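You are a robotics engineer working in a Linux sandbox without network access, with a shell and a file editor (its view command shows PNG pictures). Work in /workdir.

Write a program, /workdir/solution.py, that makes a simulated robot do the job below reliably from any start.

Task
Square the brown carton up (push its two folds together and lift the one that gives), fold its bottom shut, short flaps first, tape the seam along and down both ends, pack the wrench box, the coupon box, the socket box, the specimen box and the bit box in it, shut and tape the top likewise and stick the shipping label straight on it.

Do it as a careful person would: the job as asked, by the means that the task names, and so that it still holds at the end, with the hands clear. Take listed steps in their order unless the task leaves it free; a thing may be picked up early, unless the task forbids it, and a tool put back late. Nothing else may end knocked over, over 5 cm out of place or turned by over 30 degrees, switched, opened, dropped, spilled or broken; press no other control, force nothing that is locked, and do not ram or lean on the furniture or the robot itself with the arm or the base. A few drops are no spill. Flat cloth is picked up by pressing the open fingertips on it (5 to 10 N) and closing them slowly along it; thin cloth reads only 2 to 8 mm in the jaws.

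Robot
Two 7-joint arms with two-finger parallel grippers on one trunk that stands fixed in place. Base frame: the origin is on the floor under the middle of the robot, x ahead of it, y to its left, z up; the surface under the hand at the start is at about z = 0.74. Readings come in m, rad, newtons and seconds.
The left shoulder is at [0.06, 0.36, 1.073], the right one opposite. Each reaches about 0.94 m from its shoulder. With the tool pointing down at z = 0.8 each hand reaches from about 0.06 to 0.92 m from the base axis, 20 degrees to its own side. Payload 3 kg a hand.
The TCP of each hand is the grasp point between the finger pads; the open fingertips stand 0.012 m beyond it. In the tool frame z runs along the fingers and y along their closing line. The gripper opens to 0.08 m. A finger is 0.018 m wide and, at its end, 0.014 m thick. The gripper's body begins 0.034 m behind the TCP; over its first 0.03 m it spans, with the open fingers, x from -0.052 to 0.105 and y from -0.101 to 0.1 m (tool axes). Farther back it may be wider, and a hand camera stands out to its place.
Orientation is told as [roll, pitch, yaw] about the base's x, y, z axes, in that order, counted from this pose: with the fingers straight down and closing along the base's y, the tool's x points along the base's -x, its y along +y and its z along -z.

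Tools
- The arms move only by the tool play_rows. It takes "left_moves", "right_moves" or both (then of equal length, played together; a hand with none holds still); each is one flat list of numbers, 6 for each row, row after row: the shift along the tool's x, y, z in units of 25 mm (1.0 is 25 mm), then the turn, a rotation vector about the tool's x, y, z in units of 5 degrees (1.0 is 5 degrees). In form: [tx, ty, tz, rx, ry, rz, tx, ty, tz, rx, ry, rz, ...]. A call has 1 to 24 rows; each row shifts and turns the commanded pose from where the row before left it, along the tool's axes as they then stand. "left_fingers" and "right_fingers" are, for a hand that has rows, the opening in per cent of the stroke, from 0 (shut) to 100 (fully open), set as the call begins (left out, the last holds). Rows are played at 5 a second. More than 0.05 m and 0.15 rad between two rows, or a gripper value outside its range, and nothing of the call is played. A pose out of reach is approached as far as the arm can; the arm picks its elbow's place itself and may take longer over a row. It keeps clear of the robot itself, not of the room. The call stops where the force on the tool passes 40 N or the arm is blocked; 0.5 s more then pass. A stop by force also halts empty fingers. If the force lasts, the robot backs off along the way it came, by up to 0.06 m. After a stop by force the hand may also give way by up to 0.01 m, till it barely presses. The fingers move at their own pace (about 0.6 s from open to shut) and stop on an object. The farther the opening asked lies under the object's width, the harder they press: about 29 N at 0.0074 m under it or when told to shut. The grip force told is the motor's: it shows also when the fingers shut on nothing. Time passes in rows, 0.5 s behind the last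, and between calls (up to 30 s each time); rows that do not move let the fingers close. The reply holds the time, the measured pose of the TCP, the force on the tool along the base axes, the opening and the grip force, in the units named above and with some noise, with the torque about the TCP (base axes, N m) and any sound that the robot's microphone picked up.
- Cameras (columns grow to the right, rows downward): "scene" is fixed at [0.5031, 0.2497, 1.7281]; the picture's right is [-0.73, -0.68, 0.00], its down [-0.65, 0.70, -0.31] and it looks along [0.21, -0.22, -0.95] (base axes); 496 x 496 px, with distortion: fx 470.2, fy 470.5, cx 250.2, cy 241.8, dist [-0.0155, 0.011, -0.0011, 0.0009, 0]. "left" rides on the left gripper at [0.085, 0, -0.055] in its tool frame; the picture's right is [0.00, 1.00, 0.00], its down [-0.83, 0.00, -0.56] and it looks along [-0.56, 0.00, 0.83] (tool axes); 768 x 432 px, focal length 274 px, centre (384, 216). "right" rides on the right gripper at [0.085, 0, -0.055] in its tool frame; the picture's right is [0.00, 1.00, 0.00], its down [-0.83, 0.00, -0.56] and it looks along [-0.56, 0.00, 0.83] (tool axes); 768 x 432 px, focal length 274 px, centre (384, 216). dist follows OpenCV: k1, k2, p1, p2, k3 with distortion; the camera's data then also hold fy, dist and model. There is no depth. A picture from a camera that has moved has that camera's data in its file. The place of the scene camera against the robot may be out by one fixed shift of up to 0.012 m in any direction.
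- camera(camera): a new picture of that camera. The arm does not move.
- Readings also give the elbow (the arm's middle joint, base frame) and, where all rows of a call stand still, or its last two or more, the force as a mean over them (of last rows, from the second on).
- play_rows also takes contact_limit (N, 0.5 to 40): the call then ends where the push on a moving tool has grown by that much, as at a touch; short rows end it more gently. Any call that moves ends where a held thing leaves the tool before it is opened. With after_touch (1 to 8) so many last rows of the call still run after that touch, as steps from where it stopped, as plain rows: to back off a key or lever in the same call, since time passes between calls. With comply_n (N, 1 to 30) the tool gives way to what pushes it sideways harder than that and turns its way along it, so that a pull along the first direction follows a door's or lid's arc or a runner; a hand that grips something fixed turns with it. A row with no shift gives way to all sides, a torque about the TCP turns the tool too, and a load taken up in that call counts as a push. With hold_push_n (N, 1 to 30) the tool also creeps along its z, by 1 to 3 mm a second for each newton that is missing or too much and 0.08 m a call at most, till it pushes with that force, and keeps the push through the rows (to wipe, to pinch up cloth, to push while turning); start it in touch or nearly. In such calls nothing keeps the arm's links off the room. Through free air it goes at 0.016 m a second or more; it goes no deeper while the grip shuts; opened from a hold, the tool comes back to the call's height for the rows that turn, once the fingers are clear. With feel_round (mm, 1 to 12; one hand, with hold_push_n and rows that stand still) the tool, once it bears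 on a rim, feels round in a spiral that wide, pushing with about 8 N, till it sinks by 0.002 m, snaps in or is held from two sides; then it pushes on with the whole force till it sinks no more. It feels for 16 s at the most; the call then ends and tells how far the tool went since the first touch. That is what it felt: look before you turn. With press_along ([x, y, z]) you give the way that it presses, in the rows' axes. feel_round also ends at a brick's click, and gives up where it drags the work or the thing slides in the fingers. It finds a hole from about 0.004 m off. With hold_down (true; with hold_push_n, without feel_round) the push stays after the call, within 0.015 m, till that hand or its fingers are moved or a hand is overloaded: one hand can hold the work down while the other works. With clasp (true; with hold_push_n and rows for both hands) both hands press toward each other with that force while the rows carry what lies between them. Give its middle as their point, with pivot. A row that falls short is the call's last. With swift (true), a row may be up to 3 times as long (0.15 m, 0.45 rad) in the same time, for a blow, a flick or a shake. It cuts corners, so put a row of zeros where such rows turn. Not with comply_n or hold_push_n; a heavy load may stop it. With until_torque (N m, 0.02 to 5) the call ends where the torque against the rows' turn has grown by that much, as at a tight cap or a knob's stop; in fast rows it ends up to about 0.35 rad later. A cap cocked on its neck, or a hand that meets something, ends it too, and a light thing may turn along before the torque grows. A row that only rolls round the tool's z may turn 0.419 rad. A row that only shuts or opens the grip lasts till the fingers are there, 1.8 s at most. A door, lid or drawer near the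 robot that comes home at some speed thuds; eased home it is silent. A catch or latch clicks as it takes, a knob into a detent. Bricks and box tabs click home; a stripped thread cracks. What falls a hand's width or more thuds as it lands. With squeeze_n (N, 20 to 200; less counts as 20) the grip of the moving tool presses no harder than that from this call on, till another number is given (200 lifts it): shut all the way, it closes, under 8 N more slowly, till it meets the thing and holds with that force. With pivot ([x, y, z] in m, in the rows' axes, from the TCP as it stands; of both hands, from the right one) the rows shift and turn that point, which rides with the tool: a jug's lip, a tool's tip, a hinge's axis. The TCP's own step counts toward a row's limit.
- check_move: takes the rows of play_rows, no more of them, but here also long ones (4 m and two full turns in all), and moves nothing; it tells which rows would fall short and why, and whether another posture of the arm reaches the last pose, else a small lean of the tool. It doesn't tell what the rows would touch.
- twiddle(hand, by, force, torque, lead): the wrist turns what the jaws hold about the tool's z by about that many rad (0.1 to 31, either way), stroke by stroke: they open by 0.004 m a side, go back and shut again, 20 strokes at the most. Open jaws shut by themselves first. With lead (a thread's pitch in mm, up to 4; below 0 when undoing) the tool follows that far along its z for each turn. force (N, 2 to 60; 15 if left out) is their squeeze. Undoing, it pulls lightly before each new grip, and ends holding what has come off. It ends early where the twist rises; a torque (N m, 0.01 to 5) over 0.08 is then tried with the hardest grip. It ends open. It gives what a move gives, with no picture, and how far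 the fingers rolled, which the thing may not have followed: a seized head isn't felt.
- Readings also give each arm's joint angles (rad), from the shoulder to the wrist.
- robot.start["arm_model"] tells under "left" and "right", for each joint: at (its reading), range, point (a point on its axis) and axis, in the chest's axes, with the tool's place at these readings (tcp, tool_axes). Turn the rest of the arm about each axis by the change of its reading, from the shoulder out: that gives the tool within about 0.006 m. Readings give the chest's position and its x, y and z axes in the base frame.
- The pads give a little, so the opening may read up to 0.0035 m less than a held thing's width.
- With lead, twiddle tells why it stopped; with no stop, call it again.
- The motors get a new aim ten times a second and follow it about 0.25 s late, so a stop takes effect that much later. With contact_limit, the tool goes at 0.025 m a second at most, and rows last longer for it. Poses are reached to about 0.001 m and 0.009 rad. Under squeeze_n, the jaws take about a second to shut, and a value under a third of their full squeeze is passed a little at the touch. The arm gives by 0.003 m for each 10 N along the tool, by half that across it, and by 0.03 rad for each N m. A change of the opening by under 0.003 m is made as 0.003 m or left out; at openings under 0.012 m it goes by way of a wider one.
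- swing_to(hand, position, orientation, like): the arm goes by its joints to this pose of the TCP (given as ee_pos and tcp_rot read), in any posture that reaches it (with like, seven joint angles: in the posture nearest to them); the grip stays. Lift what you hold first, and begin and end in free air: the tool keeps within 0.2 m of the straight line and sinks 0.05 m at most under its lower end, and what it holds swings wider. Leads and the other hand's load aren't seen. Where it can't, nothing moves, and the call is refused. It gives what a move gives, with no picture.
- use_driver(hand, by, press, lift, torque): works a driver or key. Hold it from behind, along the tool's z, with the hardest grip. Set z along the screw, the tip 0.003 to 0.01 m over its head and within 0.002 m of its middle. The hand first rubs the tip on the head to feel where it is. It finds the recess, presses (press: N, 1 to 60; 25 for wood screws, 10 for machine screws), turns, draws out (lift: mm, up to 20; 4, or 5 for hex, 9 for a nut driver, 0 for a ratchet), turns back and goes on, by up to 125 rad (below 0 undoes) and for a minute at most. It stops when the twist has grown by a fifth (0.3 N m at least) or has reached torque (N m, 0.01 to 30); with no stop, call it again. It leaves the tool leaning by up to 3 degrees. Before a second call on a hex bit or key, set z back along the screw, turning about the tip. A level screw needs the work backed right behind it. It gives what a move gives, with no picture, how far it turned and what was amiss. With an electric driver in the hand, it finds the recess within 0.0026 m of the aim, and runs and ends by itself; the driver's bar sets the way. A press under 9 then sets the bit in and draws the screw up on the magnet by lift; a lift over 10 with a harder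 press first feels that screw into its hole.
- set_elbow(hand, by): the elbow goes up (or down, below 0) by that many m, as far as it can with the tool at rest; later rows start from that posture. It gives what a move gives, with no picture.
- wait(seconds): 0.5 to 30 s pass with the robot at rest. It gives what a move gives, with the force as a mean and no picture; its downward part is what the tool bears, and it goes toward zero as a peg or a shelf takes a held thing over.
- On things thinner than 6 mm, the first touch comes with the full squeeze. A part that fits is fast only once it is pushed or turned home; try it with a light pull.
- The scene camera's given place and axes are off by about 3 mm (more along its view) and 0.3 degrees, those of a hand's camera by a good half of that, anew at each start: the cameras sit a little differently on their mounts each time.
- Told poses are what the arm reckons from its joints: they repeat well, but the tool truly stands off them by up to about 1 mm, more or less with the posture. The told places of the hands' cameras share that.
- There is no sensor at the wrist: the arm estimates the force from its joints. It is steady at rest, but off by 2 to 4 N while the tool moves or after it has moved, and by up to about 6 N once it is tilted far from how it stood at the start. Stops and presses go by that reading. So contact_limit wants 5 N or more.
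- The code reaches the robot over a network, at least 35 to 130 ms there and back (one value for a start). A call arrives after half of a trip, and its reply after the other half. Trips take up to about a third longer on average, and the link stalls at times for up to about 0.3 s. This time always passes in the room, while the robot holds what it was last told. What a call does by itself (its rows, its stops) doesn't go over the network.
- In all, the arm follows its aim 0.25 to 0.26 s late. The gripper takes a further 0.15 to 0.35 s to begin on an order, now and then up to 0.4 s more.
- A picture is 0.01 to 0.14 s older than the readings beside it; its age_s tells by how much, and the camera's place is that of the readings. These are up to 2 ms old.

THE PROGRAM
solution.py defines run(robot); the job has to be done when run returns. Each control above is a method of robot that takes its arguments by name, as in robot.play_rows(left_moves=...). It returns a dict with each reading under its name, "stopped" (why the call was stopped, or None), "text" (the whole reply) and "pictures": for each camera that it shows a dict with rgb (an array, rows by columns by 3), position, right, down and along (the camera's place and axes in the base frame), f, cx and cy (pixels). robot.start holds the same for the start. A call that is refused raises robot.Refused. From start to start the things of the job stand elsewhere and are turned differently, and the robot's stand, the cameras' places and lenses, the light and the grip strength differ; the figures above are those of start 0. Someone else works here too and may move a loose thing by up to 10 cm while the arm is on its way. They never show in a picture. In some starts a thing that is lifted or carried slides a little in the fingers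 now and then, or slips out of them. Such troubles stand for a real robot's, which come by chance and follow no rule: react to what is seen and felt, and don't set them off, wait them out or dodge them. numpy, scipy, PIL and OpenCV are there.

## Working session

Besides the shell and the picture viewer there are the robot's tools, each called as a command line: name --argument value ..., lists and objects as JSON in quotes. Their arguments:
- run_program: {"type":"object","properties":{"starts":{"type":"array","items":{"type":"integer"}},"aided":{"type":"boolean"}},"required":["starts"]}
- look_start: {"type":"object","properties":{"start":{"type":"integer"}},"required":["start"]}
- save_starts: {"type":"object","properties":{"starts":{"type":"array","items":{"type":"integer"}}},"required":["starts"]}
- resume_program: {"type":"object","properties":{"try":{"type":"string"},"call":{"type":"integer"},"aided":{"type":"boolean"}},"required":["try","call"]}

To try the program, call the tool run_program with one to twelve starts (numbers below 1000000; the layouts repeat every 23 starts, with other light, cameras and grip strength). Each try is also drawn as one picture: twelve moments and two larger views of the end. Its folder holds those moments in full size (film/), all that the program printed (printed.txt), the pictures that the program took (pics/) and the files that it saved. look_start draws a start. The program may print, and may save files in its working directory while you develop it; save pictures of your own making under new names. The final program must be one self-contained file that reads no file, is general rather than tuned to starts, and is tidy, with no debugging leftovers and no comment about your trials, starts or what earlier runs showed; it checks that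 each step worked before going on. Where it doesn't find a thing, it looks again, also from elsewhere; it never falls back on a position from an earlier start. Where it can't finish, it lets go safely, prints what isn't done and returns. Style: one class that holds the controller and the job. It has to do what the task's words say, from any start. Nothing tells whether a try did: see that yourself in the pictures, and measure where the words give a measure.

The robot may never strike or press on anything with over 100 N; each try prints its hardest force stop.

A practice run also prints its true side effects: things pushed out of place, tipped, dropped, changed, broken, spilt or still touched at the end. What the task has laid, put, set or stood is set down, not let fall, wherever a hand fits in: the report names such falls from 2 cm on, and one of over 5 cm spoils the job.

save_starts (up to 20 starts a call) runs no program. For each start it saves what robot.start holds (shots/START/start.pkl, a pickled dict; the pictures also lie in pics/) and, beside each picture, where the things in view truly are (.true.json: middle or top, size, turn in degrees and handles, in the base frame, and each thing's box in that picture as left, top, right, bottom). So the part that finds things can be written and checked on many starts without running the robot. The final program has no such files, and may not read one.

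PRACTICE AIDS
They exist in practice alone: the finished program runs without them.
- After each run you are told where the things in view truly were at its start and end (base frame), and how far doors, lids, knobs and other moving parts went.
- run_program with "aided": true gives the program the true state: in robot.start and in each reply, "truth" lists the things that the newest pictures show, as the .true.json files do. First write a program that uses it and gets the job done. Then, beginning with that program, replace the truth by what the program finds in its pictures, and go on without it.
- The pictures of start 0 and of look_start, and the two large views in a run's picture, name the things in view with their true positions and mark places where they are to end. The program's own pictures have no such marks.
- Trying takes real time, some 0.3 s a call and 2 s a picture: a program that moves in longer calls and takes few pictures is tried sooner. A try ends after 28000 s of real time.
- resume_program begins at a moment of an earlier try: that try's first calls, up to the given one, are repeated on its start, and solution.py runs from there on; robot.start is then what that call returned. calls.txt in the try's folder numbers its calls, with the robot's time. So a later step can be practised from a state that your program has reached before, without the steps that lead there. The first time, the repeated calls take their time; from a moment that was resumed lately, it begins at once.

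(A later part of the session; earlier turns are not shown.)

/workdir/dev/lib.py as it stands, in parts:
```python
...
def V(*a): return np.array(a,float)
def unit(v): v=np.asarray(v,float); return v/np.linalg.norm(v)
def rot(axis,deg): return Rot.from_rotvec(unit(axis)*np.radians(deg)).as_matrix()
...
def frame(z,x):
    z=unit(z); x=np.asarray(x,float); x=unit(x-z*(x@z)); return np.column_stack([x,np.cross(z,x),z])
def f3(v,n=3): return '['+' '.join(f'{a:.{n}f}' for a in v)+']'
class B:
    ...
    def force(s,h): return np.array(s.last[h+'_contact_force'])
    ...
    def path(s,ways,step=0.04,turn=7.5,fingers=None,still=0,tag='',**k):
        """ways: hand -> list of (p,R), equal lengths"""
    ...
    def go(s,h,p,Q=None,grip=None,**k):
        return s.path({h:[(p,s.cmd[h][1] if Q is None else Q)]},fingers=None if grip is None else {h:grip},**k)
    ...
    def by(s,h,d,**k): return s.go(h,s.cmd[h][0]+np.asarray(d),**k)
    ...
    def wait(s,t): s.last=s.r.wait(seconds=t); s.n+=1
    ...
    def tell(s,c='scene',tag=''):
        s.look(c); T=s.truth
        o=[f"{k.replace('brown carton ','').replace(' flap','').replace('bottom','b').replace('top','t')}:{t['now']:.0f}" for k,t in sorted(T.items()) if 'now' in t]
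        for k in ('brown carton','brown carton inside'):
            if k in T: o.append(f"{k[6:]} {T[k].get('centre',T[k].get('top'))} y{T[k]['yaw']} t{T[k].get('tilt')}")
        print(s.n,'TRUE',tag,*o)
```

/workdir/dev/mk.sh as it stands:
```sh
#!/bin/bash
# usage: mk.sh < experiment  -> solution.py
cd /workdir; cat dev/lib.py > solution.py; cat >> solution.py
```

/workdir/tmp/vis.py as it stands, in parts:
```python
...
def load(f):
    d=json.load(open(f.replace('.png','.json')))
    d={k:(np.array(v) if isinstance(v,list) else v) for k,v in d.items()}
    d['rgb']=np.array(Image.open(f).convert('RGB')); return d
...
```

View /workdir/tmp/m.png

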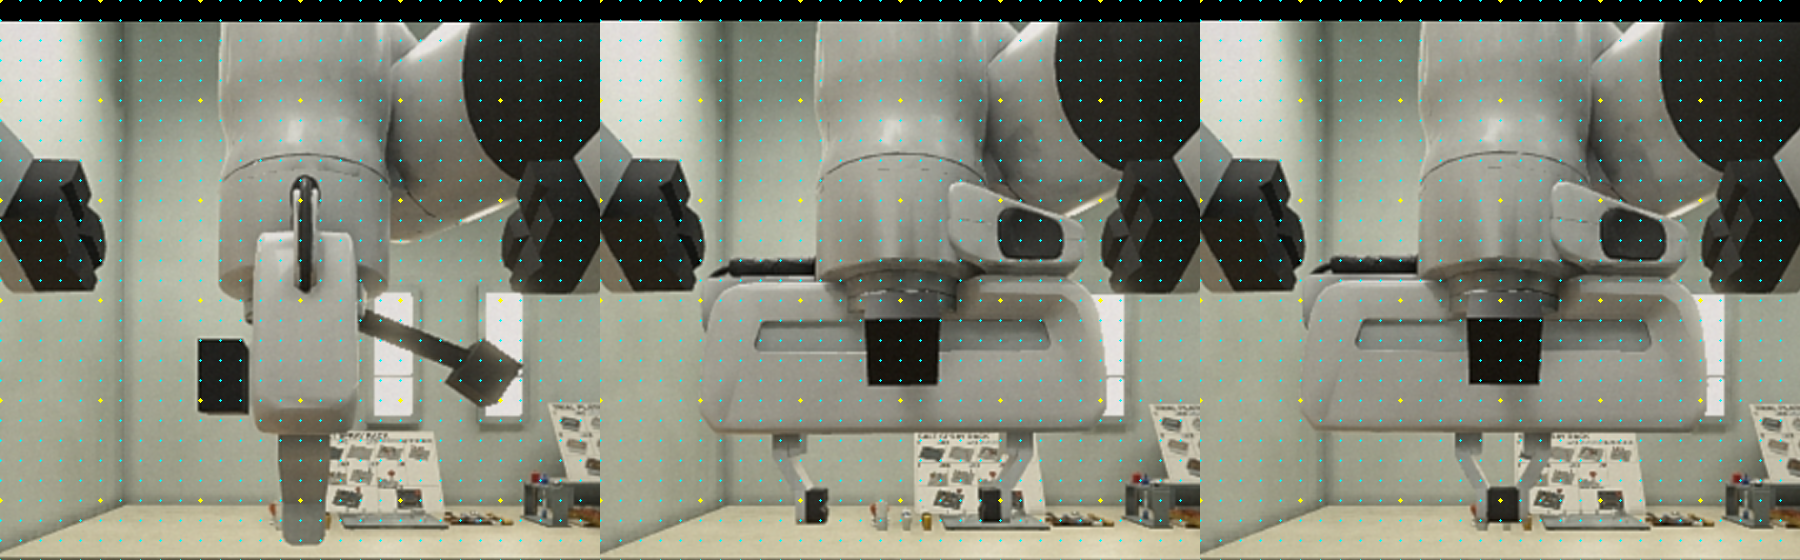

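```bash
cd /workdir; dev/mk.sh <<'E'
def run(robot):
    b=B(robot)
    x=0.7205
    def tip(y,z,side,t):
        t=np.radians(t); Q=frame(V(0,-side*np.sin(t),-np.cos(t)),side*Y)
        return V(x,y,z)-Q@V(-0.009,0,0.012),Q
    A=0.095;C=-0.265
    # commanded poses as left by the earlier try
    b.cmd[L]=tip(A-0.007,0.742,1,7); b.cmd[R]=tip(C+0.014,0.773,-1,7)
    pl=tip(A,0.743,1,7)
    pts=[pl[0]+pl[1]@V(*p) for p in ((-0.009,0,0.012),(-0.009,0,-0.005),(-0.05,0,-0.045),(-0.05,0,-0.08),(-0.044,0,-0.12))]
    def corner(phi,press=0.005):
        s,c=np.sin(np.radians(phi)),np.cos(np.radians(phi))
        Ay=min([A-0.0035*s]+[p[1]-(0.0035-(p[2]-0.7435)*c)/s for p in pts[2:]])
        return Ay-0.21-0.15*c+press,0.7435+0.15*s-0.001
    def arc(a0,a1,press=0.005):
        A_=np.linspace(a0,a1,int(abs(a1-a0)/3)+1)[1:]
        b.path({L:[pl]*len(A_),R:[tip(*corner(a,press),-1,7) for a in A_]},still=2)
    arc(9,30); b.tell(R)
    arc(30,50); b.tell(R)
    arc(50,70); b.tell(R)
    arc(70,90); b.tell(R); b.tell()
    b.by(R,V(0,-0.02,0.01),step=0.003); b.tell(R)
    b.by(R,V(0,-0.04,0.0),step=0.003); b.tell(R)
    b.wait(10); b.tell()
E
```

```text
(no output)
```

resume_program --try "007_start9" --call 16 --aided true

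```text
start 9: the program ran to its end; ended at 42 s after 15 calls; force stops 0; side effects: none; picture: runs/008_start9/film.png
truly, at the start (base frame, m): brown carton middle [0.72, -0.01, 0.742], turned -90.0 degrees; wrench box middle [0.755, 0.295, 0.751], turned 1.0 degrees; brown carton inside top [0.678, -0.01, 0.818], turned -90.0 degrees; coupon box middle [0.71, 0.195, 0.752], turned -92.0 degrees; socket box middle [0.625, 0.195, 0.756], turned -87.0 degrees; specimen box middle [0.79, 0.195, 0.755], turned -86.0 degrees; bit box middle [0.87, 0.195, 0.754], turned -93.0 degrees; shipping label middle [0.893, -0.345, 0.815], turned -90.0 degrees; brown carton back bottom flap middle [0.634, -0.16, 0.751], turned to 0.0 degrees (shut 90.0, open 0.0); brown carton back wall middle [0.72, -0.16, 0.751], turned to 178.0 degrees (shut 90.0, open 0.0); brown carton left bottom flap middle [0.638, 0.02, 0.748], turned to 0.0 degrees (shut 90.0, open 0.0); brown carton front bottom flap middle [0.634, -0.01, 0.742], turned to 0.0 degrees (shut 90.0, open 0.0); brown carton left wall middle [0.72, 0.02, 0.748], turned to 2.0 degrees (shut 90.0, open 0.0); brown carton back top flap middle [0.806, -0.16, 0.751], turned to 0.0 degrees (shut 90.0, open 0.0)
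truly, at the end (base frame, m): brown carton middle [0.72, -0.02, 0.742], turned -90.0 degrees; wrench box middle [0.755, 0.295, 0.751], turned 1.0 degrees; brown carton inside top [0.678, -0.02, 0.818], turned -90.0 degrees; coupon box middle [0.71, 0.195, 0.752], turned -92.0 degrees; socket box middle [0.625, 0.195, 0.756], turned -87.0 degrees; specimen box middle [0.79, 0.195, 0.755], turned -86.0 degrees; bit box middle [0.87, 0.195, 0.754], turned -93.0 degrees; shipping label middle [0.893, -0.345, 0.815], turned -90.0 degrees; brown carton left wall middle [0.72, 0.023, 0.786], turned to 33.3 degrees (shut 90.0, open 0.0); brown carton back wall middle [0.721, -0.146, 0.828], turned to 146.7 degrees (shut 90.0, open 0.0); brown carton left top flap middle [0.802, 0.023, 0.786], turned to 0.0 degrees (shut 90.0, open 0.0); brown carton left bottom flap middle [0.638, 0.023, 0.786], turned to 0.0 degrees (shut 90.0, open 0.0); brown carton right wall middle [0.721, -0.189, 0.783], turned to 33.3 degrees (shut 90.0, open 0.0); brown carton back bottom flap middle [0.634, -0.146, 0.828], turned to 0.0 degrees (shut 90.0, open 0.0); brown carton back top flap middle [0.807, -0.145, 0.828], turned to 0.0 degrees (shut 90.0, open 0.0); brown carton front top flap middle [0.807, -0.02, 0.742], turned to 0.1 degrees (shut 90.0, open 0.0)
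truly, parts that move: brown carton back bottom flap turns from 90 (shut) to 0 (open) degrees: 0 at the start, 0 to 0 on the way, 0 at the end; brown carton back wall turns from 90 (shut) to 0 (open) degrees: 178 at the start, 90.8 to 178 on the way, 146.7 at the end; brown carton left bottom flap turns from 90 (shut) to 0 (open) degrees: 0 at the start, 0 to 0 on the way, 0 at the end; brown carton front bottom flap turns from 90 (shut) to 0 (open) degrees: 0 at the start, 0 to 0 on the way, 0 at the end; brown carton left wall turns from 90 (shut) to 0 (open) degrees: 2 at the start, 2 to 89.2 on the way, 33.3 at the end; brown carton back top flap turns from 90 (shut) to 0 (open) degrees: 0 at the start, 0 to 0 on the way, 0 at the end; brown carton left top flap turns from 90 (shut) to 0 (open) degrees: 0 at the start, 0 to 0 on the way, 0 at the end; brown carton front top flap turns from 90 (shut) to 0 (open) degrees: 0 at the start, 0 to 0.1 on the way, 0.1 at the end
1  l e[0.1 3.3 -0.4] 0.3d F[0.5 8.8 2.4] g40.0 r e[0.2 -2.2 0.6] 0.3d F[0.7 -4.8 2.2] g40.0
2 TRUE  back t:0 back wall:152 left b:0 left t:0 left wall:28 right b:-0 right t:-0 right wall:28 carton [0.72, -0.007, 0.743] y-90.0 t1 carton inside [0.678, -0.006, 0.82] y-90.0 tNone
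3  l e[0.0 2.5 -0.4] 0.3d F[0.5 7.7 2.3] g40.0 r e[0.2 -1.5 1.4] 0.2d F[0.6 -3.9 4.4] g40.0
4 TRUE  back t:0 back wall:130 left b:0 left t:0 left wall:50 right b:-0 right t:-0 right wall:50 carton [0.72, -0.008, 0.742] y-90.0 t0 carton inside [0.678, -0.009, 0.819] y-90.0 tNone
5  l e[1.5 5.1 1.5] 1.1d F[-0.2 10.6 4.2] g40.0 r e[0.3 -4.1 1.0] 0.5d F[0.2 -8.0 3.8] g40.0
6 TRUE  back t:0 back wall:117 left b:0 left t:0 left wall:63 right b:-0 right t:-0 right wall:63 carton [0.721, -0.012, 0.744] y-90.0 t1 carton inside [0.679, -0.01, 0.821] y-90.0 tNone
7  l e[1.3 4.1 1.7] 1.1d F[1.0 9.8 5.1] g40.0 r e[0.2 -2.0 2.2] 0.4d F[0.0 -4.6 5.9] g40.0
8 TRUE  back t:0 back wall:91 left b:0 left t:0 left wall:89 right b:-0 right t:-0 right wall:89 carton [0.721, -0.042, 0.742] y-90.0 t0 carton inside [0.679, -0.042, 0.818] y-90.0 tNone
9 TRUE  back b:0 back t:0 back wall:91 left b:0 left t:0 left wall:89 right b:-0 right t:-0 right wall:89 carton [0.721, -0.042, 0.742] y-90.0 t0
10  r e[0.1 -0.2 0.1] 0.2d F[0.3 -2.2 0.3] g40.0
11 TRUE  back b:0 back t:0 back wall:102 left b:0 left t:0 left wall:78 right b:-0 right t:-0 right wall:78 carton [0.72, -0.039, 0.747] y-90.0 t3
12  r e[0.0 1.1 -0.4] 0.3d F[-0.9 1.1 1.4] g40.0
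13 TRUE  back b:0 back t:0 back wall:147 front t:0 left b:0 left t:0 left wall:33 right wall:33 carton [0.72, -0.02, 0.742] y-90.0 t0 carton inside [0.678, -0.02, 0.818] y-90.0 tNone
15 TRUE  back b:0 back t:0 back wall:147 front t:0 left b:0 left t:0 left wall:33 right wall:33 carton [0.72, -0.02, 0.742] y-90.0 t0 carton inside [0.678, -0.02, 0.818] y-90.0 tNone
```

```bash
cd /workdir; cat > dev/kin.py <<'E'
import pickle, numpy as np, sys
sys.path.insert(0,'/workdir/dev')
from lib import *
S=pickle.load(open('/workdir/shots/0/start.pkl','rb')); CH=np.array(S['chest position'])
def rodr(a,t):
    K=np.array([[0,-a[2],a[1]],[a[2],0,-a[0]],[-a[1],a[0],0]]); return np.eye(3)+np.sin(t)*K+(1-np.cos(t))*K@K
class Arm:
    def __init__(s,h):
        m=S['arm_model'][h]; s.at=np.array(m['at']); s.rng=np.array(m['range']); s.pt=np.array(m['point'])+CH
        s.ax=np.array([unit(a) for a in m['axis']]); s.tcp=np.array(m['tcp'])+CH; s.Q=Rot.from_matrix(np.array(m['tool_axes']).T).as_matrix()
    def fk(s,q):
        Q=np.eye(3);t=np.zeros(3);P=[];A=[]
        for i in range(7):
            P.append(Q@s.pt[i]+t);A.append(Q@s.ax[i]);r=rodr(s.ax[i],q[i]-s.at[i]);t=t+Q@(s.pt[i]-r@s.pt[i]);Q=Q@r
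        return Q@s.tcp+t,Q@s.Q,np.array(P),np.array(A)
    def ik(s,p,Q,q,it=60,k=0.05):
        q=np.array(q,float);mid=s.rng.mean(1);half=(s.rng[:,1]-s.rng[:,0])/2
        for n in range(it):
            a,Bq,P,A=s.fk(q);e=np.r_[p-a,0.3*Rot.from_matrix(Q@Bq.T).as_rotvec()]
            J=np.vstack([np.cross(A,a-P).T,0.3*A.T]);Ji=J.T@np.linalg.inv(J@J.T+1e-4*np.eye(6))
            g=-((q-mid)/half)**7*(n<it-10)
            d=Ji@e+(np.eye(7)-Ji@J)@g*k*4; d*=min(1,0.2/np.abs(d).max()); q=np.clip(q+d,s.rng[:,0]+0.02,s.rng[:,1]-0.02)
        return q,np.linalg.norm(e)
    def margin(s,q): return np.minimum(q-s.rng[:,0],s.rng[:,1]-q)
    def follow(s,way,q=None,show=True,it=25):
        q=s.at if q is None else q; p0,Q0=s.fk(q)[:2]
        for p,Q in way:
            rv=Rot.from_matrix(Q0.T@Q).as_rotvec(); n=int(max(1,np.linalg.norm(p-p0)/0.05,np.linalg.norm(rv)/0.2)); worst=0; mm=9
            for j in range(1,n+1):
                q,e=s.ik(p0+(p-p0)*j/n,Q0@Rot.from_rotvec(rv*j/n).as_matrix(),q,it); worst=max(worst,e); mm=min(mm,s.margin(q).min())
            p0,Q0=p,Q
            if show:
                P=s.fk(q)[2]; print(f3(p,2),'q',f3(q,2),f'err {e*1e3:.0f}/{worst*1e3:.0f} marg {s.margin(q).min():.2f}(j{s.margin(q).argmin()+1})/{mm:.2f}','elb',f3(P[3],2),'wr',f3(P[5],2))
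        return q
AL,AR=Arm(L),Arm(R); ARM={L:AL,R:AR}
E
cat > tmp/t1.py <<'E'
import sys; sys.path.insert(0,'/workdir/dev')
from kin import *
xc,yc=0.68,-0.06
for pitch in (20,35):
  for cam in (1,):
    for yaw in (80,-80):
      print('pitch',pitch,'cam',cam,'yaw',yaw)
      for h,sg in((L,1),(R,-1)):
        c=V(xc,yc,0.8185)
        z=rot(Y,pitch)@X; z=rot(Z,-sg*15)@z
        Q=frame(z,cam*Z); p=c+V(-0.1,sg*0.12,0.02)
        way=[(V(0.6,yc+sg*0.15,0.9),frame(-Z,sg*Y)),(p,Q)]
        for T,cc in ((rot(Y,45),V(xc-0.02,yc,0.92)),(rot(Y,90),V(xc-0.03,yc,0.89)),(rot(Z,yaw/2)@rot(Y,90),V(xc-0.03,yc,0.89)),(rot(Z,yaw)@rot(Y,90),V(xc,yc,0.863))):
            way.append((cc+T@(p-c),T@Q))
        q=ARM[h].follow(way[:1],show=False); ARM[h].follow(way[1:],q)
E
python3 tmp/t1.py
```

```text
pitch 20 cam 1 yaw 80
[0.58 0.06 0.84] q [0.85 0.49 -0.24 2.27 -2.72 0.82 -0.05] err 0/0 marg 0.14(j5)/0.14 elb [0.22 0.21 1.31] wr [0.42 0.11 0.99]
[0.60 0.06 1.00] q [0.99 0.56 -0.74 1.58 -2.47 -0.56 -0.15] err 65/65 marg 0.02(j6)/0.02 elb [0.23 0.21 1.31] wr [0.60 0.12 1.23]
[0.67 0.06 0.99] q [0.62 1.06 -1.40 0.62 -1.67 -0.56 0.08] err 603/603 marg 0.02(j6)/0.02 elb [0.34 0.26 1.22] wr [0.69 0.19 1.37]
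[0.59 0.04 0.99] q [0.52 0.75 -0.35 1.07 -2.47 -0.56 0.77] err 316/571 marg 0.02(j6)/0.02 elb [0.31 0.25 1.25] wr [0.69 0.15 1.25]
[0.57 -0.02 0.96] q [0.72 0.65 -0.30 1.41 -2.55 -0.56 1.51] err 101/220 marg 0.02(j6)/0.02 elb [0.27 0.21 1.28] wr [0.61 0.05 1.18]
[0.58 -0.18 0.84] q [0.49 0.39 -0.12 2.46 -2.84 0.93 0.01] err 59/59 marg 0.02(j5)/0.02 elb [0.24 -0.28 1.33] wr [0.42 -0.22 0.99]
[0.60 -0.18 1.00] q [0.70 0.38 -0.60 1.80 -2.49 -0.56 -0.42] err 38/48 marg 0.02(j6)/0.02 elb [0.23 -0.28 1.34] wr [0.60 -0.26 1.22]
[0.67 -0.18 0.99] q [0.47 1.00 -1.32 0.62 -1.82 -0.56 -0.07] err 631/631 marg 0.02(j6)/0.02 elb [0.34 -0.31 1.23] wr [0.70 -0.30 1.39]
[0.74 -0.14 0.99] q [0.65 1.18 -1.70 0.66 -1.61 -0.56 -0.85] err 630/682 marg 0.02(j6)/0.02 elb [0.34 -0.25 1.20] wr [0.70 -0.19 1.36]
[0.80 -0.06 0.96] q [0.68 1.40 -1.88 0.49 -1.68 -0.56 -1.28] err 520/593 marg 0.02(j6)/0.02 elb [0.35 -0.23 1.15] wr [0.70 -0.08 1.25]
pitch 20 cam 1 yaw -80
[0.58 0.06 0.84] q [0.85 0.49 -0.24 2.27 -2.72 0.82 -0.05] err 0/0 marg 0.14(j5)/0.14 elb [0.22 0.21 1.31] wr [0.42 0.11 0.99]
[0.60 0.06 1.00] q [0.99 0.56 -0.74 1.58 -2.47 -0.56 -0.15] err 65/65 marg 0.02(j6)/0.02 elb [0.23 0.21 1.31] wr [0.60 0.12 1.23]
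[0.67 0.06 0.99] q [0.62 1.06 -1.40 0.62 -1.67 -0.56 0.08] err 603/603 marg 0.02(j6)/0.02 elb [0.34 0.26 1.22] wr [0.69 0.19 1.37]
[0.74 0.02 0.99] q [0.75 1.20 -1.56 0.70 -1.58 -0.56 -0.71] err 579/581 marg 0.02(j6)/0.02 elb [0.33 0.22 1.19] wr [0.70 0.13 1.31]
[0.80 -0.06 0.96] q [0.86 1.39 -1.68 0.71 -1.57 -0.56 -1.36] err 504/541 marg 0.02(j6)/0.02 elb [0.32 0.18 1.14] wr [0.68 0.04 1.22]
[0.58 -0.18 0.84] q [0.49 0.39 -0.12 2.46 -2.84 0.93 0.01] err 59/59 marg 0.02(j5)/0.02 elb [0.24 -0.28 1.33] wr [0.42 -0.22 0.99]
[0.60 -0.18 1.00] q [0.70 0.38 -0.60 1.80 -2.49 -0.56 -0.42] err 38/48 marg 0.02(j6)/0.02 elb [0.23 -0.28 1.34] wr [0.60 -0.26 1.22]
[0.67 -0.18 0.99] q [0.47 1.00 -1.32 0.62 -1.82 -0.56 -0.07] err 631/631 marg 0.02(j6)/0.02 elb [0.34 -0.31 1.23] wr [0.70 -0.30 1.39]
[0.59 -0.16 0.99] q [0.31 0.63 -0.28 1.30 -2.55 -0.56 0.56] err 304/565 marg 0.02(j6)/0.02 elb [0.30 -0.31 1.28] wr [0.69 -0.28 1.23]
[0.57 -0.10 0.96] q [0.42 0.47 -0.15 1.70 -2.56 -0.56 1.25] err 74/208 marg 0.02(j6)/0.02 elb [0.26 -0.28 1.32] wr [0.61 -0.19 1.17]
pitch 35 cam 1 yaw 80
[0.58 0.06 0.84] q [0.48 0.46 0.06 2.17 -2.63 0.49 -0.33] err 0/0 marg 0.24(j5)/0.24 elb [0.25 0.26 1.32] wr [0.47 0.12 1.03]
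[0.60 0.06 1.00] q [-0.32 0.27 0.83 2.08 -0.13 0.64 -2.74] err 0/0 marg 0.90(j7)/0.62 elb [0.21 0.35 1.36] wr [0.50 0.15 1.18]
[0.67 0.06 0.99] q [-0.03 1.04 0.76 0.87 -0.13 1.83 -2.66] err 0/0 marg 0.68(j2)/0.68 elb [0.36 0.31 1.18] wr [0.72 0.15 1.19]
[0.59 0.04 0.99] q [-0.46 0.54 0.95 1.89 0.27 1.00 -2.25] err 0/0 marg 1.15(j4)/0.88 elb [0.27 0.39 1.32] wr [0.57 0.18 1.17]
[0.57 -0.02 0.96] q [-0.29 0.42 0.94 2.18 0.55 0.29 -1.80] err 0/0 marg 0.85(j4)/0.85 elb [0.24 0.35 1.34] wr [0.46 0.10 1.12]
[0.58 -0.18 0.84] q [-0.38 0.46 0.66 2.35 -2.84 0.57 -0.45] err 16/16 marg 0.02(j5)/0.02 elb [0.26 -0.39 1.33] wr [0.47 -0.25 1.02]
[0.60 -0.18 1.00] q [-1.11 0.46 1.45 2.22 -0.47 0.69 -2.71] err 0/0 marg 0.82(j4)/0.47 elb [0.20 -0.46 1.35] wr [0.50 -0.27 1.18]
[0.67 -0.18 0.99] q [-0.41 1.03 1.05 1.14 -0.35 1.82 -2.69] err 0/0 marg 0.70(j2)/0.70 elb [0.36 -0.41 1.20] wr [0.72 -0.27 1.19]
[0.74 -0.14 0.99] q [0.29 1.22 0.17 0.33 -0.15 2.21 -3.55] err 60/60 marg 0.09(j7)/0.09 elb [0.37 -0.25 1.11] wr [0.73 -0.14 1.20]
[0.80 -0.06 0.96] q [0.54 1.16 -0.19 0.53 -0.15 1.96 -3.63] err 211/211 marg 0.02(j7)/0.02 elb [0.34 -0.21 1.12] wr [0.69 -0.03 1.16]
pitch 35 cam 1 yaw -80
[0.58 0.06 0.84] q [0.48 0.46 0.06 2.17 -2.63 0.49 -0.33] err 0/0 marg 0.24(j5)/0.24 elb [0.25 0.26 1.32] wr [0.47 0.12 1.03]
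[0.60 0.06 1.00] q [-0.32 0.27 0.83 2.08 -0.13 0.64 -2.74] err 0/0 marg 0.90(j7)/0.62 elb [0.21 0.35 1.36] wr [0.50 0.15 1.18]
[0.67 0.06 0.99] q [-0.03 1.04 0.76 0.87 -0.13 1.83 -2.66] err 0/0 marg 0.68(j2)/0.68 elb [0.36 0.31 1.18] wr [0.72 0.15 1.19]
[0.74 0.02 0.99] q [0.37 1.21 0.28 0.38 -0.13 2.15 -3.31] err 103/103 marg 0.27(j4)/0.27 elb [0.35 0.22 1.11] wr [0.70 0.07 1.19]
[0.80 -0.06 0.96] q [0.60 1.12 -0.07 0.58 -0.14 1.96 -3.63] err 217/217 marg 0.02(j7)/0.02 elb [0.33 0.18 1.14] wr [0.66 -0.03 1.17]
[0.58 -0.18 0.84] q [-0.38 0.46 0.66 2.35 -2.84 0.57 -0.45] err 16/16 marg 0.02(j5)/0.02 elb [0.26 -0.39 1.33] wr [0.47 -0.25 1.02]
[0.60 -0.18 1.00] q [-1.11 0.46 1.45 2.22 -0.47 0.69 -2.71] err 0/0 marg 0.82(j4)/0.47 elb [0.20 -0.46 1.35] wr [0.50 -0.27 1.18]
[0.67 -0.18 0.99] q [-0.41 1.03 1.05 1.14 -0.35 1.82 -2.69] err 0/0 marg 0.70(j2)/0.70 elb [0.36 -0.41 1.20] wr [0.72 -0.27 1.19]
[0.59 -0.16 0.99] q [-0.95 0.70 1.28 2.00 -0.03 1.07 -2.21] err 0/0 marg 1.03(j2)/0.81 elb [0.25 -0.50 1.30] wr [0.57 -0.31 1.16]
[0.57 -0.10 0.96] q [-0.94 0.51 1.35 2.38 0.24 0.32 -1.75] err 0/0 marg 0.66(j4)/0.66 elb [0.23 -0.45 1.34] wr [0.46 -0.23 1.11]
```

```bash
cd /workdir; cat > tmp/t1.py <<'E'
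import sys; sys.path.insert(0,'/workdir/dev')
from kin import *
xc,yc=0.70,-0.04
def gp(sg,alpha,splay,cam):
    T=rot(Z,-sg*splay); z=T@rot(Y,alpha)@X
    return V(-0.045,sg*0.107,0.0)+T@V(-0.062,0,0), frame(z,cam*Z)
for alpha in (40,50):
  for cam in (1,-1):
      print('alpha',alpha,'cam',cam)
      for h,sg in((L,1),(R,-1)):
        c=V(xc,yc,0.8185)
        p,Q=gp(sg,alpha,0,cam)
        way=[(V(0.6,yc+sg*0.15,0.9),frame(-Z,sg*Y)),(c+p,Q)]
        p,Q=gp(sg,alpha,35,cam); way.append((c+p,Q))
        for T,cc in ((rot(Y,45),V(xc-0.02,yc,0.92)),(rot(Y,90),V(0.66,-0.02,0.863))):
            way.append((cc+T@p,T@Q))
        q=ARM[h].follow(way[:1],show=False); ARM[h].follow(way[1:],q)
E
python3 tmp/t1.py
```

```text
alpha 40 cam 1
[0.59 0.07 0.82] q [0.73 0.54 -0.21 2.09 -2.17 0.41 -0.47] err 0/0 marg 0.69(j5)/0.69 elb [0.24 0.22 1.30] wr [0.48 0.11 1.01]
[0.60 0.10 0.82] q [-0.69 1.00 0.99 2.09 -2.74 0.37 -1.32] err 0/0 marg 0.12(j5)/0.05 elb [0.33 0.49 1.20] wr [0.53 0.26 0.97]
[0.61 0.10 0.99] q [-0.92 0.94 1.43 2.04 -0.69 0.85 -2.77] err 0/0 marg 0.79(j2)/0.52 elb [0.28 0.52 1.25] wr [0.55 0.25 1.15]
[0.66 0.12 0.96] q [-0.45 1.23 1.19 1.16 -0.28 1.73 -2.78] err 0/0 marg 0.50(j2)/0.50 elb [0.37 0.42 1.15] wr [0.73 0.27 1.11]
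[0.59 -0.15 0.82] q [0.44 0.47 -0.05 2.20 -2.43 0.45 -0.38] err 0/0 marg 0.43(j5)/0.43 elb [0.26 -0.27 1.32] wr [0.49 -0.18 1.01]
[0.60 -0.18 0.82] q [-1.03 1.21 1.09 2.17 -2.65 0.36 -1.74] err 0/5 marg 0.21(j5)/0.02 elb [0.28 -0.59 1.15] wr [0.52 -0.35 0.94]
[0.61 -0.18 0.99] q [-1.12 1.00 1.50 2.10 -0.72 0.92 -2.86] err 0/0 marg 0.72(j2)/0.58 elb [0.25 -0.57 1.24] wr [0.55 -0.32 1.15]
[0.66 -0.16 0.96] q [-0.53 1.23 1.22 1.19 -0.31 1.76 -2.81] err 0/0 marg 0.49(j2)/0.49 elb [0.36 -0.45 1.15] wr [0.73 -0.31 1.12]
alpha 40 cam -1
[0.59 0.07 0.82] q [1.33 0.88 -0.64 2.27 0.55 -0.48 0.46] err 0/0 marg 0.10(j6)/0.10 elb [0.17 0.09 1.22] wr [0.38 0.11 0.89]
[0.60 0.10 0.82] q [0.34 0.70 -0.01 2.34 -0.30 -0.56 0.04] err 83/85 marg 0.02(j6)/0.02 elb [0.31 0.27 1.26] wr [0.43 0.23 0.89]
[0.61 0.10 0.99] q [-0.87 0.74 1.33 2.07 -0.42 0.75 0.20] err 0/0 marg 0.97(j4)/0.30 elb [0.27 0.48 1.29] wr [0.54 0.24 1.15]
[0.66 0.12 0.96] q [-0.39 1.11 1.01 1.16 -0.11 1.71 0.27] err 0/0 marg 0.61(j2)/0.61 elb [0.37 0.41 1.17] wr [0.73 0.26 1.12]
[0.59 -0.15 0.82] q [1.10 0.78 -0.54 2.41 0.37 -0.56 0.45] err 39/39 marg 0.02(j6)/0.02 elb [0.22 -0.14 1.25] wr [0.38 -0.19 0.89]
[0.60 -0.18 0.82] q [-0.11 0.70 0.27 2.42 -0.39 -0.56 -0.19] err 79/119 marg 0.02(j6)/0.02 elb [0.33 -0.37 1.26] wr [0.42 -0.29 0.89]
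[0.61 -0.18 0.99] q [-1.09 0.74 1.40 2.13 -0.40 0.79 0.07] err 0/0 marg 0.90(j4)/0.34 elb [0.24 -0.52 1.30] wr [0.54 -0.31 1.16]
[0.66 -0.16 0.96] q [-0.46 1.09 1.01 1.20 -0.12 1.73 0.23] err 0/0 marg 0.63(j2)/0.63 elb [0.36 -0.43 1.18] wr [0.73 -0.30 1.12]
alpha 50 cam 1
[0.59 0.07 0.82] q [0.65 0.55 -0.19 2.06 -1.89 0.24 -0.79] err 0/0 marg 0.81(j6)/0.81 elb [0.26 0.23 1.30] wr [0.51 0.13 1.02]
[0.60 0.10 0.82] q [-0.39 0.77 0.71 2.01 -2.45 0.15 -1.32] err 0/0 marg 0.41(j5)/0.38 elb [0.33 0.41 1.26] wr [0.56 0.24 0.99]
[0.61 0.10 0.99] q [0.35 0.82 -0.25 0.87 -2.57 -0.56 -0.33] err 385/385 marg 0.02(j6)/0.02 elb [0.34 0.28 1.23] wr [0.72 0.21 1.27]
[0.66 0.12 0.96] q [0.32 0.93 -1.22 0.62 -1.67 -0.56 -0.18] err 838/838 marg 0.02(j6)/0.02 elb [0.34 0.35 1.24] wr [0.69 0.39 1.41]
[0.59 -0.15 0.82] q [0.39 0.48 -0.06 2.14 -2.20 0.24 -0.64] err 0/0 marg 0.66(j5)/0.66 elb [0.26 -0.28 1.31] wr [0.51 -0.20 1.02]
[0.60 -0.18 0.82] q [-0.74 0.86 0.87 2.10 -2.42 0.16 -1.60] err 0/0 marg 0.44(j5)/0.31 elb [0.30 -0.50 1.24] wr [0.54 -0.33 0.98]
[0.61 -0.18 0.99] q [0.22 0.74 -0.22 1.02 -2.62 -0.56 -0.47] err 378/378 marg 0.02(j6)/0.02 elb [0.33 -0.32 1.25] wr [0.72 -0.29 1.26]
[0.66 -0.16 0.96] q [0.31 0.90 -1.31 0.62 -1.69 -0.56 -0.24] err 872/872 marg 0.02(j6)/0.02 elb [0.33 -0.35 1.25] wr [0.67 -0.40 1.44]
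alpha 50 cam -1
[0.59 0.07 0.82] q [1.26 0.76 -0.61 2.27 0.43 -0.29 0.45] err 0/0 marg 0.29(j6)/0.29 elb [0.19 0.12 1.26] wr [0.40 0.11 0.93]
[0.60 0.10 0.82] q [0.38 0.63 -0.05 2.31 -0.41 -0.52 0.17] err 0/0 marg 0.06(j6)/0.06 elb [0.30 0.27 1.28] wr [0.45 0.23 0.92]
[0.61 0.10 0.99] q [-0.73 0.70 1.23 1.92 -0.28 0.98 0.11] err 0/0 marg 1.03(j2)/0.63 elb [0.28 0.45 1.30] wr [0.57 0.22 1.17]
[0.66 0.12 0.96] q [-0.16 1.25 0.88 0.74 -0.03 2.05 0.24] err 0/0 marg 0.48(j2)/0.48 elb [0.38 0.35 1.12] wr [0.76 0.25 1.11]
[0.59 -0.15 0.82] q [0.90 0.64 -0.35 2.39 0.48 -0.46 0.18] err 0/0 marg 0.11(j6)/0.11 elb [0.24 -0.18 1.28] wr [0.39 -0.16 0.92]
[0.60 -0.18 0.82] q [0.01 0.60 0.15 2.40 -0.47 -0.53 -0.02] err 0/9 marg 0.05(j6)/0.02 elb [0.31 -0.35 1.29] wr [0.44 -0.30 0.92]
[0.61 -0.18 0.99] q [-0.96 0.72 1.32 1.99 -0.32 1.03 0.03] err 0/0 marg 1.01(j2)/0.66 elb [0.25 -0.50 1.30] wr [0.57 -0.30 1.17]
[0.66 -0.16 0.96] q [-0.26 1.22 0.91 0.83 -0.07 2.05 0.21] err 0/0 marg 0.51(j2)/0.51 elb [0.38 -0.38 1.13] wr [0.76 -0.29 1.11]
```

```bash
cd /workdir; dev/mk.sh <<'E'
def run(robot):
    b=B(robot); b.verbose=False
    x=0.7205
    def tip(y,z,side,t):
        t=np.radians(t); Q=frame(V(0,-side*np.sin(t),-np.cos(t)),side*Y)
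        return V(x,y,z)-Q@V(-0.009,0,0.012),Q
    b.by(R,V(0,-0.002,-0.001))
    b.by(L,V(0,0.012,0.04)); b.by(L,V(0,0.1,0.1)); b.tell(); print(b.force(R))
    By=-0.042-0.105
    def corner(phi):
        s,c=np.sin(np.radians(phi)),np.cos(np.radians(phi))
        return By-0.15*c+0.001,0.7435+0.15*s-0.001
    def arc(a0,a1):
        A_=np.linspace(a0,a1,int(abs(a1-a0)/2)+1)[1:]
        b.path({R:[tip(*corner(a),-1,7) for a in A_]},still=2)
    a=90
    for top in (105,112,119,126,133):
        arc(a,top); b.tell(tag=f'top {top}'); print(b.force(R))
        arc(top,65); b.tell(tag='back'); a=65
E
```

```text
(no output)
```

resume_program --try "008_start9" --call 25 --aided true

```text
start 9: the program ran to its end; ended at 97 s after 32 calls; force stops 0; side effects: none; picture: runs/009_start9/film.png
truly, at the start (base frame, m): brown carton middle [0.72, -0.01, 0.742], turned -90.0 degrees; wrench box middle [0.755, 0.295, 0.751], turned 1.0 degrees; brown carton inside top [0.678, -0.01, 0.818], turned -90.0 degrees; coupon box middle [0.71, 0.195, 0.752], turned -92.0 degrees; socket box middle [0.625, 0.195, 0.756], turned -87.0 degrees; specimen box middle [0.79, 0.195, 0.755], turned -86.0 degrees; bit box middle [0.87, 0.195, 0.754], turned -93.0 degrees; shipping label middle [0.893, -0.345, 0.815], turned -90.0 degrees; brown carton back bottom flap middle [0.634, -0.16, 0.751], turned to 0.0 degrees (shut 90.0, open 0.0); brown carton back wall middle [0.72, -0.16, 0.751], turned to 178.0 degrees (shut 90.0, open 0.0); brown carton left bottom flap middle [0.638, 0.02, 0.748], turned to 0.0 degrees (shut 90.0, open 0.0); brown carton front bottom flap middle [0.634, -0.01, 0.742], turned to 0.0 degrees (shut 90.0, open 0.0); brown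 carton left wall middle [0.72, 0.02, 0.748], turned to 2.0 degrees (shut 90.0, open 0.0); brown carton back top flap middle [0.806, -0.16, 0.751], turned to 0.0 degrees (shut 90.0, open 0.0)
truly, at the end (base frame, m): brown carton middle [0.717, -0.004, 0.742], turned -88.0 degrees; wrench box middle [0.755, 0.295, 0.751], turned 1.0 degrees; brown carton inside top [0.675, -0.005, 0.818], turned -88.0 degrees; coupon box middle [0.71, 0.195, 0.752], turned -92.0 degrees; socket box middle [0.625, 0.195, 0.756], turned -87.0 degrees; specimen box middle [0.79, 0.195, 0.755], turned -86.0 degrees; bit box middle [0.87, 0.195, 0.754], turned -93.0 degrees; shipping label middle [0.893, -0.345, 0.815], turned -90.0 degrees; brown carton right wall middle [0.722, -0.167, 0.792], turned to 41.4 degrees (shut 90.0, open 0.0); brown carton back wall middle [0.721, -0.117, 0.845], turned to 138.6 degrees (shut 90.0, open 0.0); brown carton right bottom flap middle [0.64, -0.169, 0.792], turned to -0.0 degrees (shut 90.0, open 0.0); brown carton back bottom flap middle [0.634, -0.119, 0.845], turned to 0.0 degrees (shut 90.0, open 0.0); brown carton right top flap middle [0.804, -0.164, 0.792], turned to -0.0 degrees (shut 90.0, open 0.0); brown carton back top flap middle [0.807, -0.114, 0.845], turned to 0.0 degrees (shut 90.0, open 0.0); brown carton left wall middle [0.716, 0.046, 0.795], turned to 41.4 degrees (shut 90.0, open 0.0); brown carton left top flap middle [0.798, 0.048, 0.795], turned to 0.0 degrees (shut 90.0, open 0.0)
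truly, parts that move: brown carton back bottom flap turns from 90 (shut) to 0 (open) degrees: 0 at the start, 0 to 0 on the way, 0 at the end; brown carton back wall turns from 90 (shut) to 0 (open) degrees: 178 at the start, 73.2 to 178 on the way, 138.6 at the end; brown carton left bottom flap turns from 90 (shut) to 0 (open) degrees: 0 at the start, 0 to 0 on the way, 0 at the end; brown carton front bottom flap turns from 90 (shut) to 0 (open) degrees: 0 at the start, 0 to 0.1 on the way, 0.1 at the end; brown carton left wall turns from 90 (shut) to 0 (open) degrees: 2 at the start, 2 to 106.8 on the way, 41.4 at the end; brown carton back top flap turns from 90 (shut) to 0 (open) degrees: 0 at the start, 0 to 0 on the way, 0 at the end; brown carton right wall turns from 90 (shut) to 0 (open) degrees: 11.8 at the start, 11.8 to 106.8 on the way, 41.4 at the end; brown carton left top flap turns from 90 (shut) to 0 (open) degrees: 0 at the start, 0 to 0 on the way, 0 at the end
4 TRUE  back b:0 back t:0 back wall:90 left b:0 left t:0 left wall:90 right b:-0 right t:-0 right wall:90 carton [0.72, -0.043, 0.742] y-90.0 t0
[-0.9 -1.8  5.6]
6 TRUE top 105 back b:0 back t:0 back wall:73 front t:0 left b:0 left t:0 left wall:107 right b:-0 right t:-0 right wall:107 carton [0.72, -0.042, 0.742] y-90.0 t0
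[ 0.8 -0.5  6.9]
8 TRUE back back b:0 back t:0 back wall:120 front t:0 left b:0 left t:0 left wall:60 right b:-0 right t:-0 right wall:60 carton [0.718, -0.028, 0.742] y-90.0 t0
11 TRUE top 112 back b:0 back t:0 back wall:132 left t:0 left wall:48 right b:-0 right t:-0 right wall:48 carton [0.718, -0.021, 0.742] y-90.0 t0 carton inside [0.676, -0.021, 0.818] y-90.0 tNone
[ 1.2 -0.2  2.4]
14 TRUE back back b:0 back t:0 back wall:132 left t:0 left wall:48 right b:-0 right t:-0 right wall:48 carton [0.718, -0.021, 0.742] y-90.0 t0 carton inside [0.676, -0.021, 0.818] y-90.0 tNone
17 TRUE top 119 back b:0 back t:0 back wall:132 left b:0 left t:0 left wall:48 right b:-0 right t:-0 right wall:48 carton [0.718, -0.021, 0.742] y-90.0 t0 carton inside [0.676, -0.021, 0.818] y-90.0 tNone
[ 1.3 -0.2  1.1]
20 TRUE back back b:0 back t:0 back wall:132 left t:0 left wall:48 right b:-0 right t:-0 right wall:48 carton [0.718, -0.021, 0.742] y-90.0 t0 carton inside [0.676, -0.021, 0.818] y-90.0 tNone
23 TRUE top 126 back b:0 back t:0 back wall:133 left b:0 left t:0 left wall:47 right b:-0 right t:-0 right wall:47 carton [0.719, -0.02, 0.742] y-89.0 t0 carton inside [0.676, -0.02, 0.818] y-89.0 tNone
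[ 1.5  0.6 -0.6]
26 TRUE back back b:0 back t:0 back wall:133 left b:0 left t:0 left wall:47 right b:-0 right t:-0 right wall:47 carton [0.719, -0.02, 0.742] y-89.0 t0 carton inside [0.676, -0.02, 0.818] y-89.0 tNone
29 TRUE top 133 back b:0 back t:0 back wall:139 front b:0 front t:0 left b:0 left t:0 left wall:41 right wall:41 carton [0.717, -0.004, 0.742] y-88.0 t0 carton inside [0.675, -0.005, 0.818] y-88.0 tNone
[-0.5 -0.6  1.4]
32 TRUE back back b:0 back t:0 back wall:139 left b:0 left t:0 left wall:41 right b:-0 right t:-0 right wall:41 carton [0.717, -0.004, 0.742] y-88.0 t0 carton inside [0.675, -0.005, 0.818] y-88.0 tNone
```

```bash
cd /workdir; sed -n '15,32p' runs/008_start9/calls.txt | tr '\n' ';'
```

```text
15 16.4 s camera;16 16.4 s camera;17 18.9 s play_rows;18 18.9 s camera;19 21.1 s play_rows;20 21.2 s camera;21 23.4 s play_rows;22 23.5 s camera;23 25.7 s play_rows;24 25.8 s camera;25 25.9 s camera;26 28.1 s play_rows;27 28.2 s camera;28 31.6 s play_rows;29 31.6 s camera;30 42.2 s wait;31 42.3 s camera;
```

```bash
cd /workdir; dev/mk.sh <<'E'
def run(robot):
    b=B(robot); b.verbose=False
    x=0.7205
    def tip(y,z,side,t):
        t=np.radians(t); Q=frame(V(0,-side*np.sin(t),-np.cos(t)),side*Y)
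        return V(x,y,z)-Q@V(-0.009,0,0.012),Q
    def corner(phi,dy=0,dz=0):
        s,c=np.sin(np.radians(phi)),np.cos(np.radians(phi))
        return By-0.15*c+0.001+dy,0.7435+0.15*s-0.001+dz
    def arc(a0,a1,dy=0,dz=0):
        A_=np.linspace(a0,a1,int(abs(a1-a0)/2)+2)[1:]
        b.path({R:[tip(*corner(a,dy,dz),-1,7) for a in A_]},still=2)
    By=-0.042-0.105
    a=105; dy=dz=0
    for top in (115,122,129,136):
        arc(a,top,dy,dz); b.tell(tag=f'top {top}'); print(b.force(R))
        arc(top,top-20,dy,dz+0.004); b.by(R,V(0,0,0.025),step=0.005); b.wait(2); b.tell(tag='free')
        T=b.truth; a=T['brown carton left wall']['now'] if 'brown carton left wall' in T else 180-T['brown carton back wall']['now']
        By=T['brown carton']['centre'][1]-0.105; dy,dz=0.025,0.0035
        b.go(R,*tip(*corner(a,dy,0.025),-1,7)); b.go(R,*tip(*corner(a,dy,dz),-1,7),step=0.005)
        if a<85:
            arc(a,90,dy,dz); a=90
E
```

```text
(no output)
```

resume_program --try "009_start9" --call 31 --aided true

```text
start 9: the program ran to its end; ended at 117 s after 39 calls; force stops 0; side effects: none; picture: runs/010_start9/film.png
truly, at the start (base frame, m): brown carton middle [0.72, -0.01, 0.742], turned -90.0 degrees; wrench box middle [0.755, 0.295, 0.751], turned 1.0 degrees; brown carton inside top [0.678, -0.01, 0.818], turned -90.0 degrees; coupon box middle [0.71, 0.195, 0.752], turned -92.0 degrees; socket box middle [0.625, 0.195, 0.756], turned -87.0 degrees; specimen box middle [0.79, 0.195, 0.755], turned -86.0 degrees; bit box middle [0.87, 0.195, 0.754], turned -93.0 degrees; shipping label middle [0.893, -0.345, 0.815], turned -90.0 degrees; brown carton back bottom flap middle [0.634, -0.16, 0.751], turned to 0.0 degrees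 (shut 90.0, open 0.0); brown carton back wall middle [0.72, -0.16, 0.751], turned to 178.0 degrees (shut 90.0, open 0.0); brown carton left bottom flap middle [0.638, 0.02, 0.748], turned to 0.0 degrees (shut 90.0, open 0.0); brown carton front bottom flap middle [0.634, -0.01, 0.742], turned to 0.0 degrees (shut 90.0, open 0.0); brown carton left wall middle [0.72, 0.02, 0.748], turned to 2.0 degrees (shut 90.0, open 0.0); brown carton back top flap middle [0.806, -0.16, 0.751], turned to 0.0 degrees (shut 90.0, open 0.0)
truly, at the end (base frame, m): brown carton middle [0.712, 0.003, 0.742], turned -87.0 degrees; wrench box middle [0.755, 0.295, 0.751], turned 1.0 degrees; brown carton inside top [0.67, 0.001, 0.818], turned -87.0 degrees; coupon box middle [0.71, 0.195, 0.752], turned -92.0 degrees; socket box middle [0.625, 0.195, 0.756], turned -87.0 degrees; specimen box middle [0.79, 0.195, 0.755], turned -86.0 degrees; bit box middle [0.87, 0.195, 0.754], turned -93.0 degrees; shipping label middle [0.893, -0.345, 0.815], turned -90.0 degrees; brown carton back wall middle [0.718, -0.117, 0.835], turned to 143.4 degrees (shut 90.0, open 0.0); brown carton back top flap middle [0.804, -0.113, 0.835], turned to 0.0 degrees (shut 90.0, open 0.0); brown carton back bottom flap middle [0.631, -0.121, 0.835], turned to 0.0 degrees (shut 90.0, open 0.0); brown carton left wall middle [0.71, 0.049, 0.79], turned to 36.6 degrees (shut 90.0, open 0.0); brown carton left top flap middle [0.792, 0.053, 0.79], turned to 0.0 degrees (shut 90.0, open 0.0); brown carton left bottom flap middle [0.627, 0.045, 0.79], turned to 0.0 degrees (shut 90.0, open 0.0); brown carton front top flap middle [0.798, 0.007, 0.742], turned to 0.1 degrees (shut 90.0, open 0.0); brown carton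 front bottom flap middle [0.626, -0.001, 0.742], turned to 0.0 degrees (shut 90.0, open 0.0)
truly, parts that move: brown carton back bottom flap turns from 90 (shut) to 0 (open) degrees: 0 at the start, 0 to 0 on the way, 0 at the end; brown carton back wall turns from 90 (shut) to 0 (open) degrees: 178 at the start, 63.6 to 178 on the way, 143.4 at the end; brown carton left bottom flap turns from 90 (shut) to 0 (open) degrees: 0 at the start, 0 to 0 on the way, 0 at the end; brown carton front bottom flap turns from 90 (shut) to 0 (open) degrees: 0 at the start, 0 to 0 on the way, 0 at the end; brown carton left wall turns from 90 (shut) to 0 (open) degrees: 2 at the start, 2 to 116.4 on the way, 36.6 at the end; brown carton back top flap turns from 90 (shut) to 0 (open) degrees: 0 at the start, 0 to 0 on the way, 0 at the end; brown carton right wall turns from 90 (shut) to 0 (open) degrees: 89.2 at the start, 36.6 to 116.4 on the way, 36.6 at the end; brown carton left top flap turns from 90 (shut) to 0 (open) degrees: 0 at the start, 0 to 0 on the way, 0 at the end
2 TRUE top 115 back b:0 back t:0 back wall:64 front t:0 left b:0 left t:0 left wall:116 right b:-0 right t:-0 right wall:116 carton [0.72, -0.043, 0.742] y-90.0 t0
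[1.  3.5 8.3]
6 TRUE free back b:0 back t:0 back wall:122 left b:0 left t:0 left wall:58 right b:-0 right t:-0 right wall:58 carton [0.719, -0.036, 0.742] y-90.0 t0
11 TRUE top 122 back b:0 back t:0 back wall:128 front b:0 front t:0 left b:0 left t:0 left wall:52 right wall:52 carton [0.718, -0.024, 0.742] y-89.0 t0 carton inside [0.676, -0.025, 0.818] y-89.0 tNone
[ 0.4 -0.3  3. ]
15 TRUE free back b:0 back t:0 back wall:128 left b:0 left t:0 left wall:52 right b:-0 right t:-0 right wall:52 carton [0.718, -0.024, 0.742] y-89.0 t0 carton inside [0.676, -0.025, 0.818] y-89.0 tNone
20 TRUE top 129 back b:0 back t:0 back wall:134 front b:0 front t:0 left b:0 left t:0 left wall:46 right wall:46 carton [0.715, -0.01, 0.742] y-88.0 t0 carton inside [0.673, -0.012, 0.818] y-88.0 tNone
[ 1.3 -0.3  1.5]
24 TRUE free back b:0 back t:0 back wall:134 left b:0 left t:0 left wall:46 right b:-0 right t:-0 right wall:46 carton [0.715, -0.01, 0.742] y-88.0 t0 carton inside [0.673, -0.012, 0.818] y-88.0 tNone
31 TRUE top 136 back b:0 back t:0 back wall:139 front b:0 front t:0 left b:0 left t:0 left wall:41 right t:-0 right wall:41 carton [0.713, -0.004, 0.742] y-88.0 t0
[-0.2 -1.3  0.8]
35 TRUE free back b:0 back t:0 back wall:139 front t:0 left b:0 left t:0 left wall:41 right t:-0 right wall:41 carton [0.713, -0.004, 0.742] y-88.0 t0 carton inside [0.671, -0.006, 0.818] y-88.0 tNone
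```

```bash
cd /workdir; dev/mk.sh <<'E'
def run(robot):
    b=B(robot); b.verbose=False
    x=0.7205
    def tip(y,z,side,t):
        t=np.radians(t); Q=frame(V(0,-side*np.sin(t),-np.cos(t)),side*Y)
        return V(x,y,z)-Q@V(-0.009,0,0.012),Q
    def corner(phi,dy=0,dz=0):
        s,c=np.sin(np.radians(phi)),np.cos(np.radians(phi))
        return By-0.15*c+0.001+dy,0.7435+0.15*s-0.001+dz
    def arc(a0,a1,dy=0,dz=0):
        A_=np.linspace(a0,a1,int(abs(a1-a0)/2)+2)[1:]
        b.path({R:[tip(*corner(a,dy,dz),-1,7) for a in A_]},still=2)
    By=-0.042-0.105
    arc(105,120,0,0.002); b.tell(); print(b.force(R))
    arc(120,135,0,0.004); b.tell(); print(b.force(R))
    arc(135,143,0,0.004); b.tell(); print(b.force(R))
    arc(143,110,0,0.005); b.tell(); print(b.force(R))
    arc(110,90,0,0.012); b.tell()
    b.by(R,V(0,0,0.025),step=0.005); b.wait(2); b.tell(tag='free')
    b.wait(30); b.tell(tag='free')
    b.wait(30); b.tell(tag='free')
E
```

```text
(no output)
```

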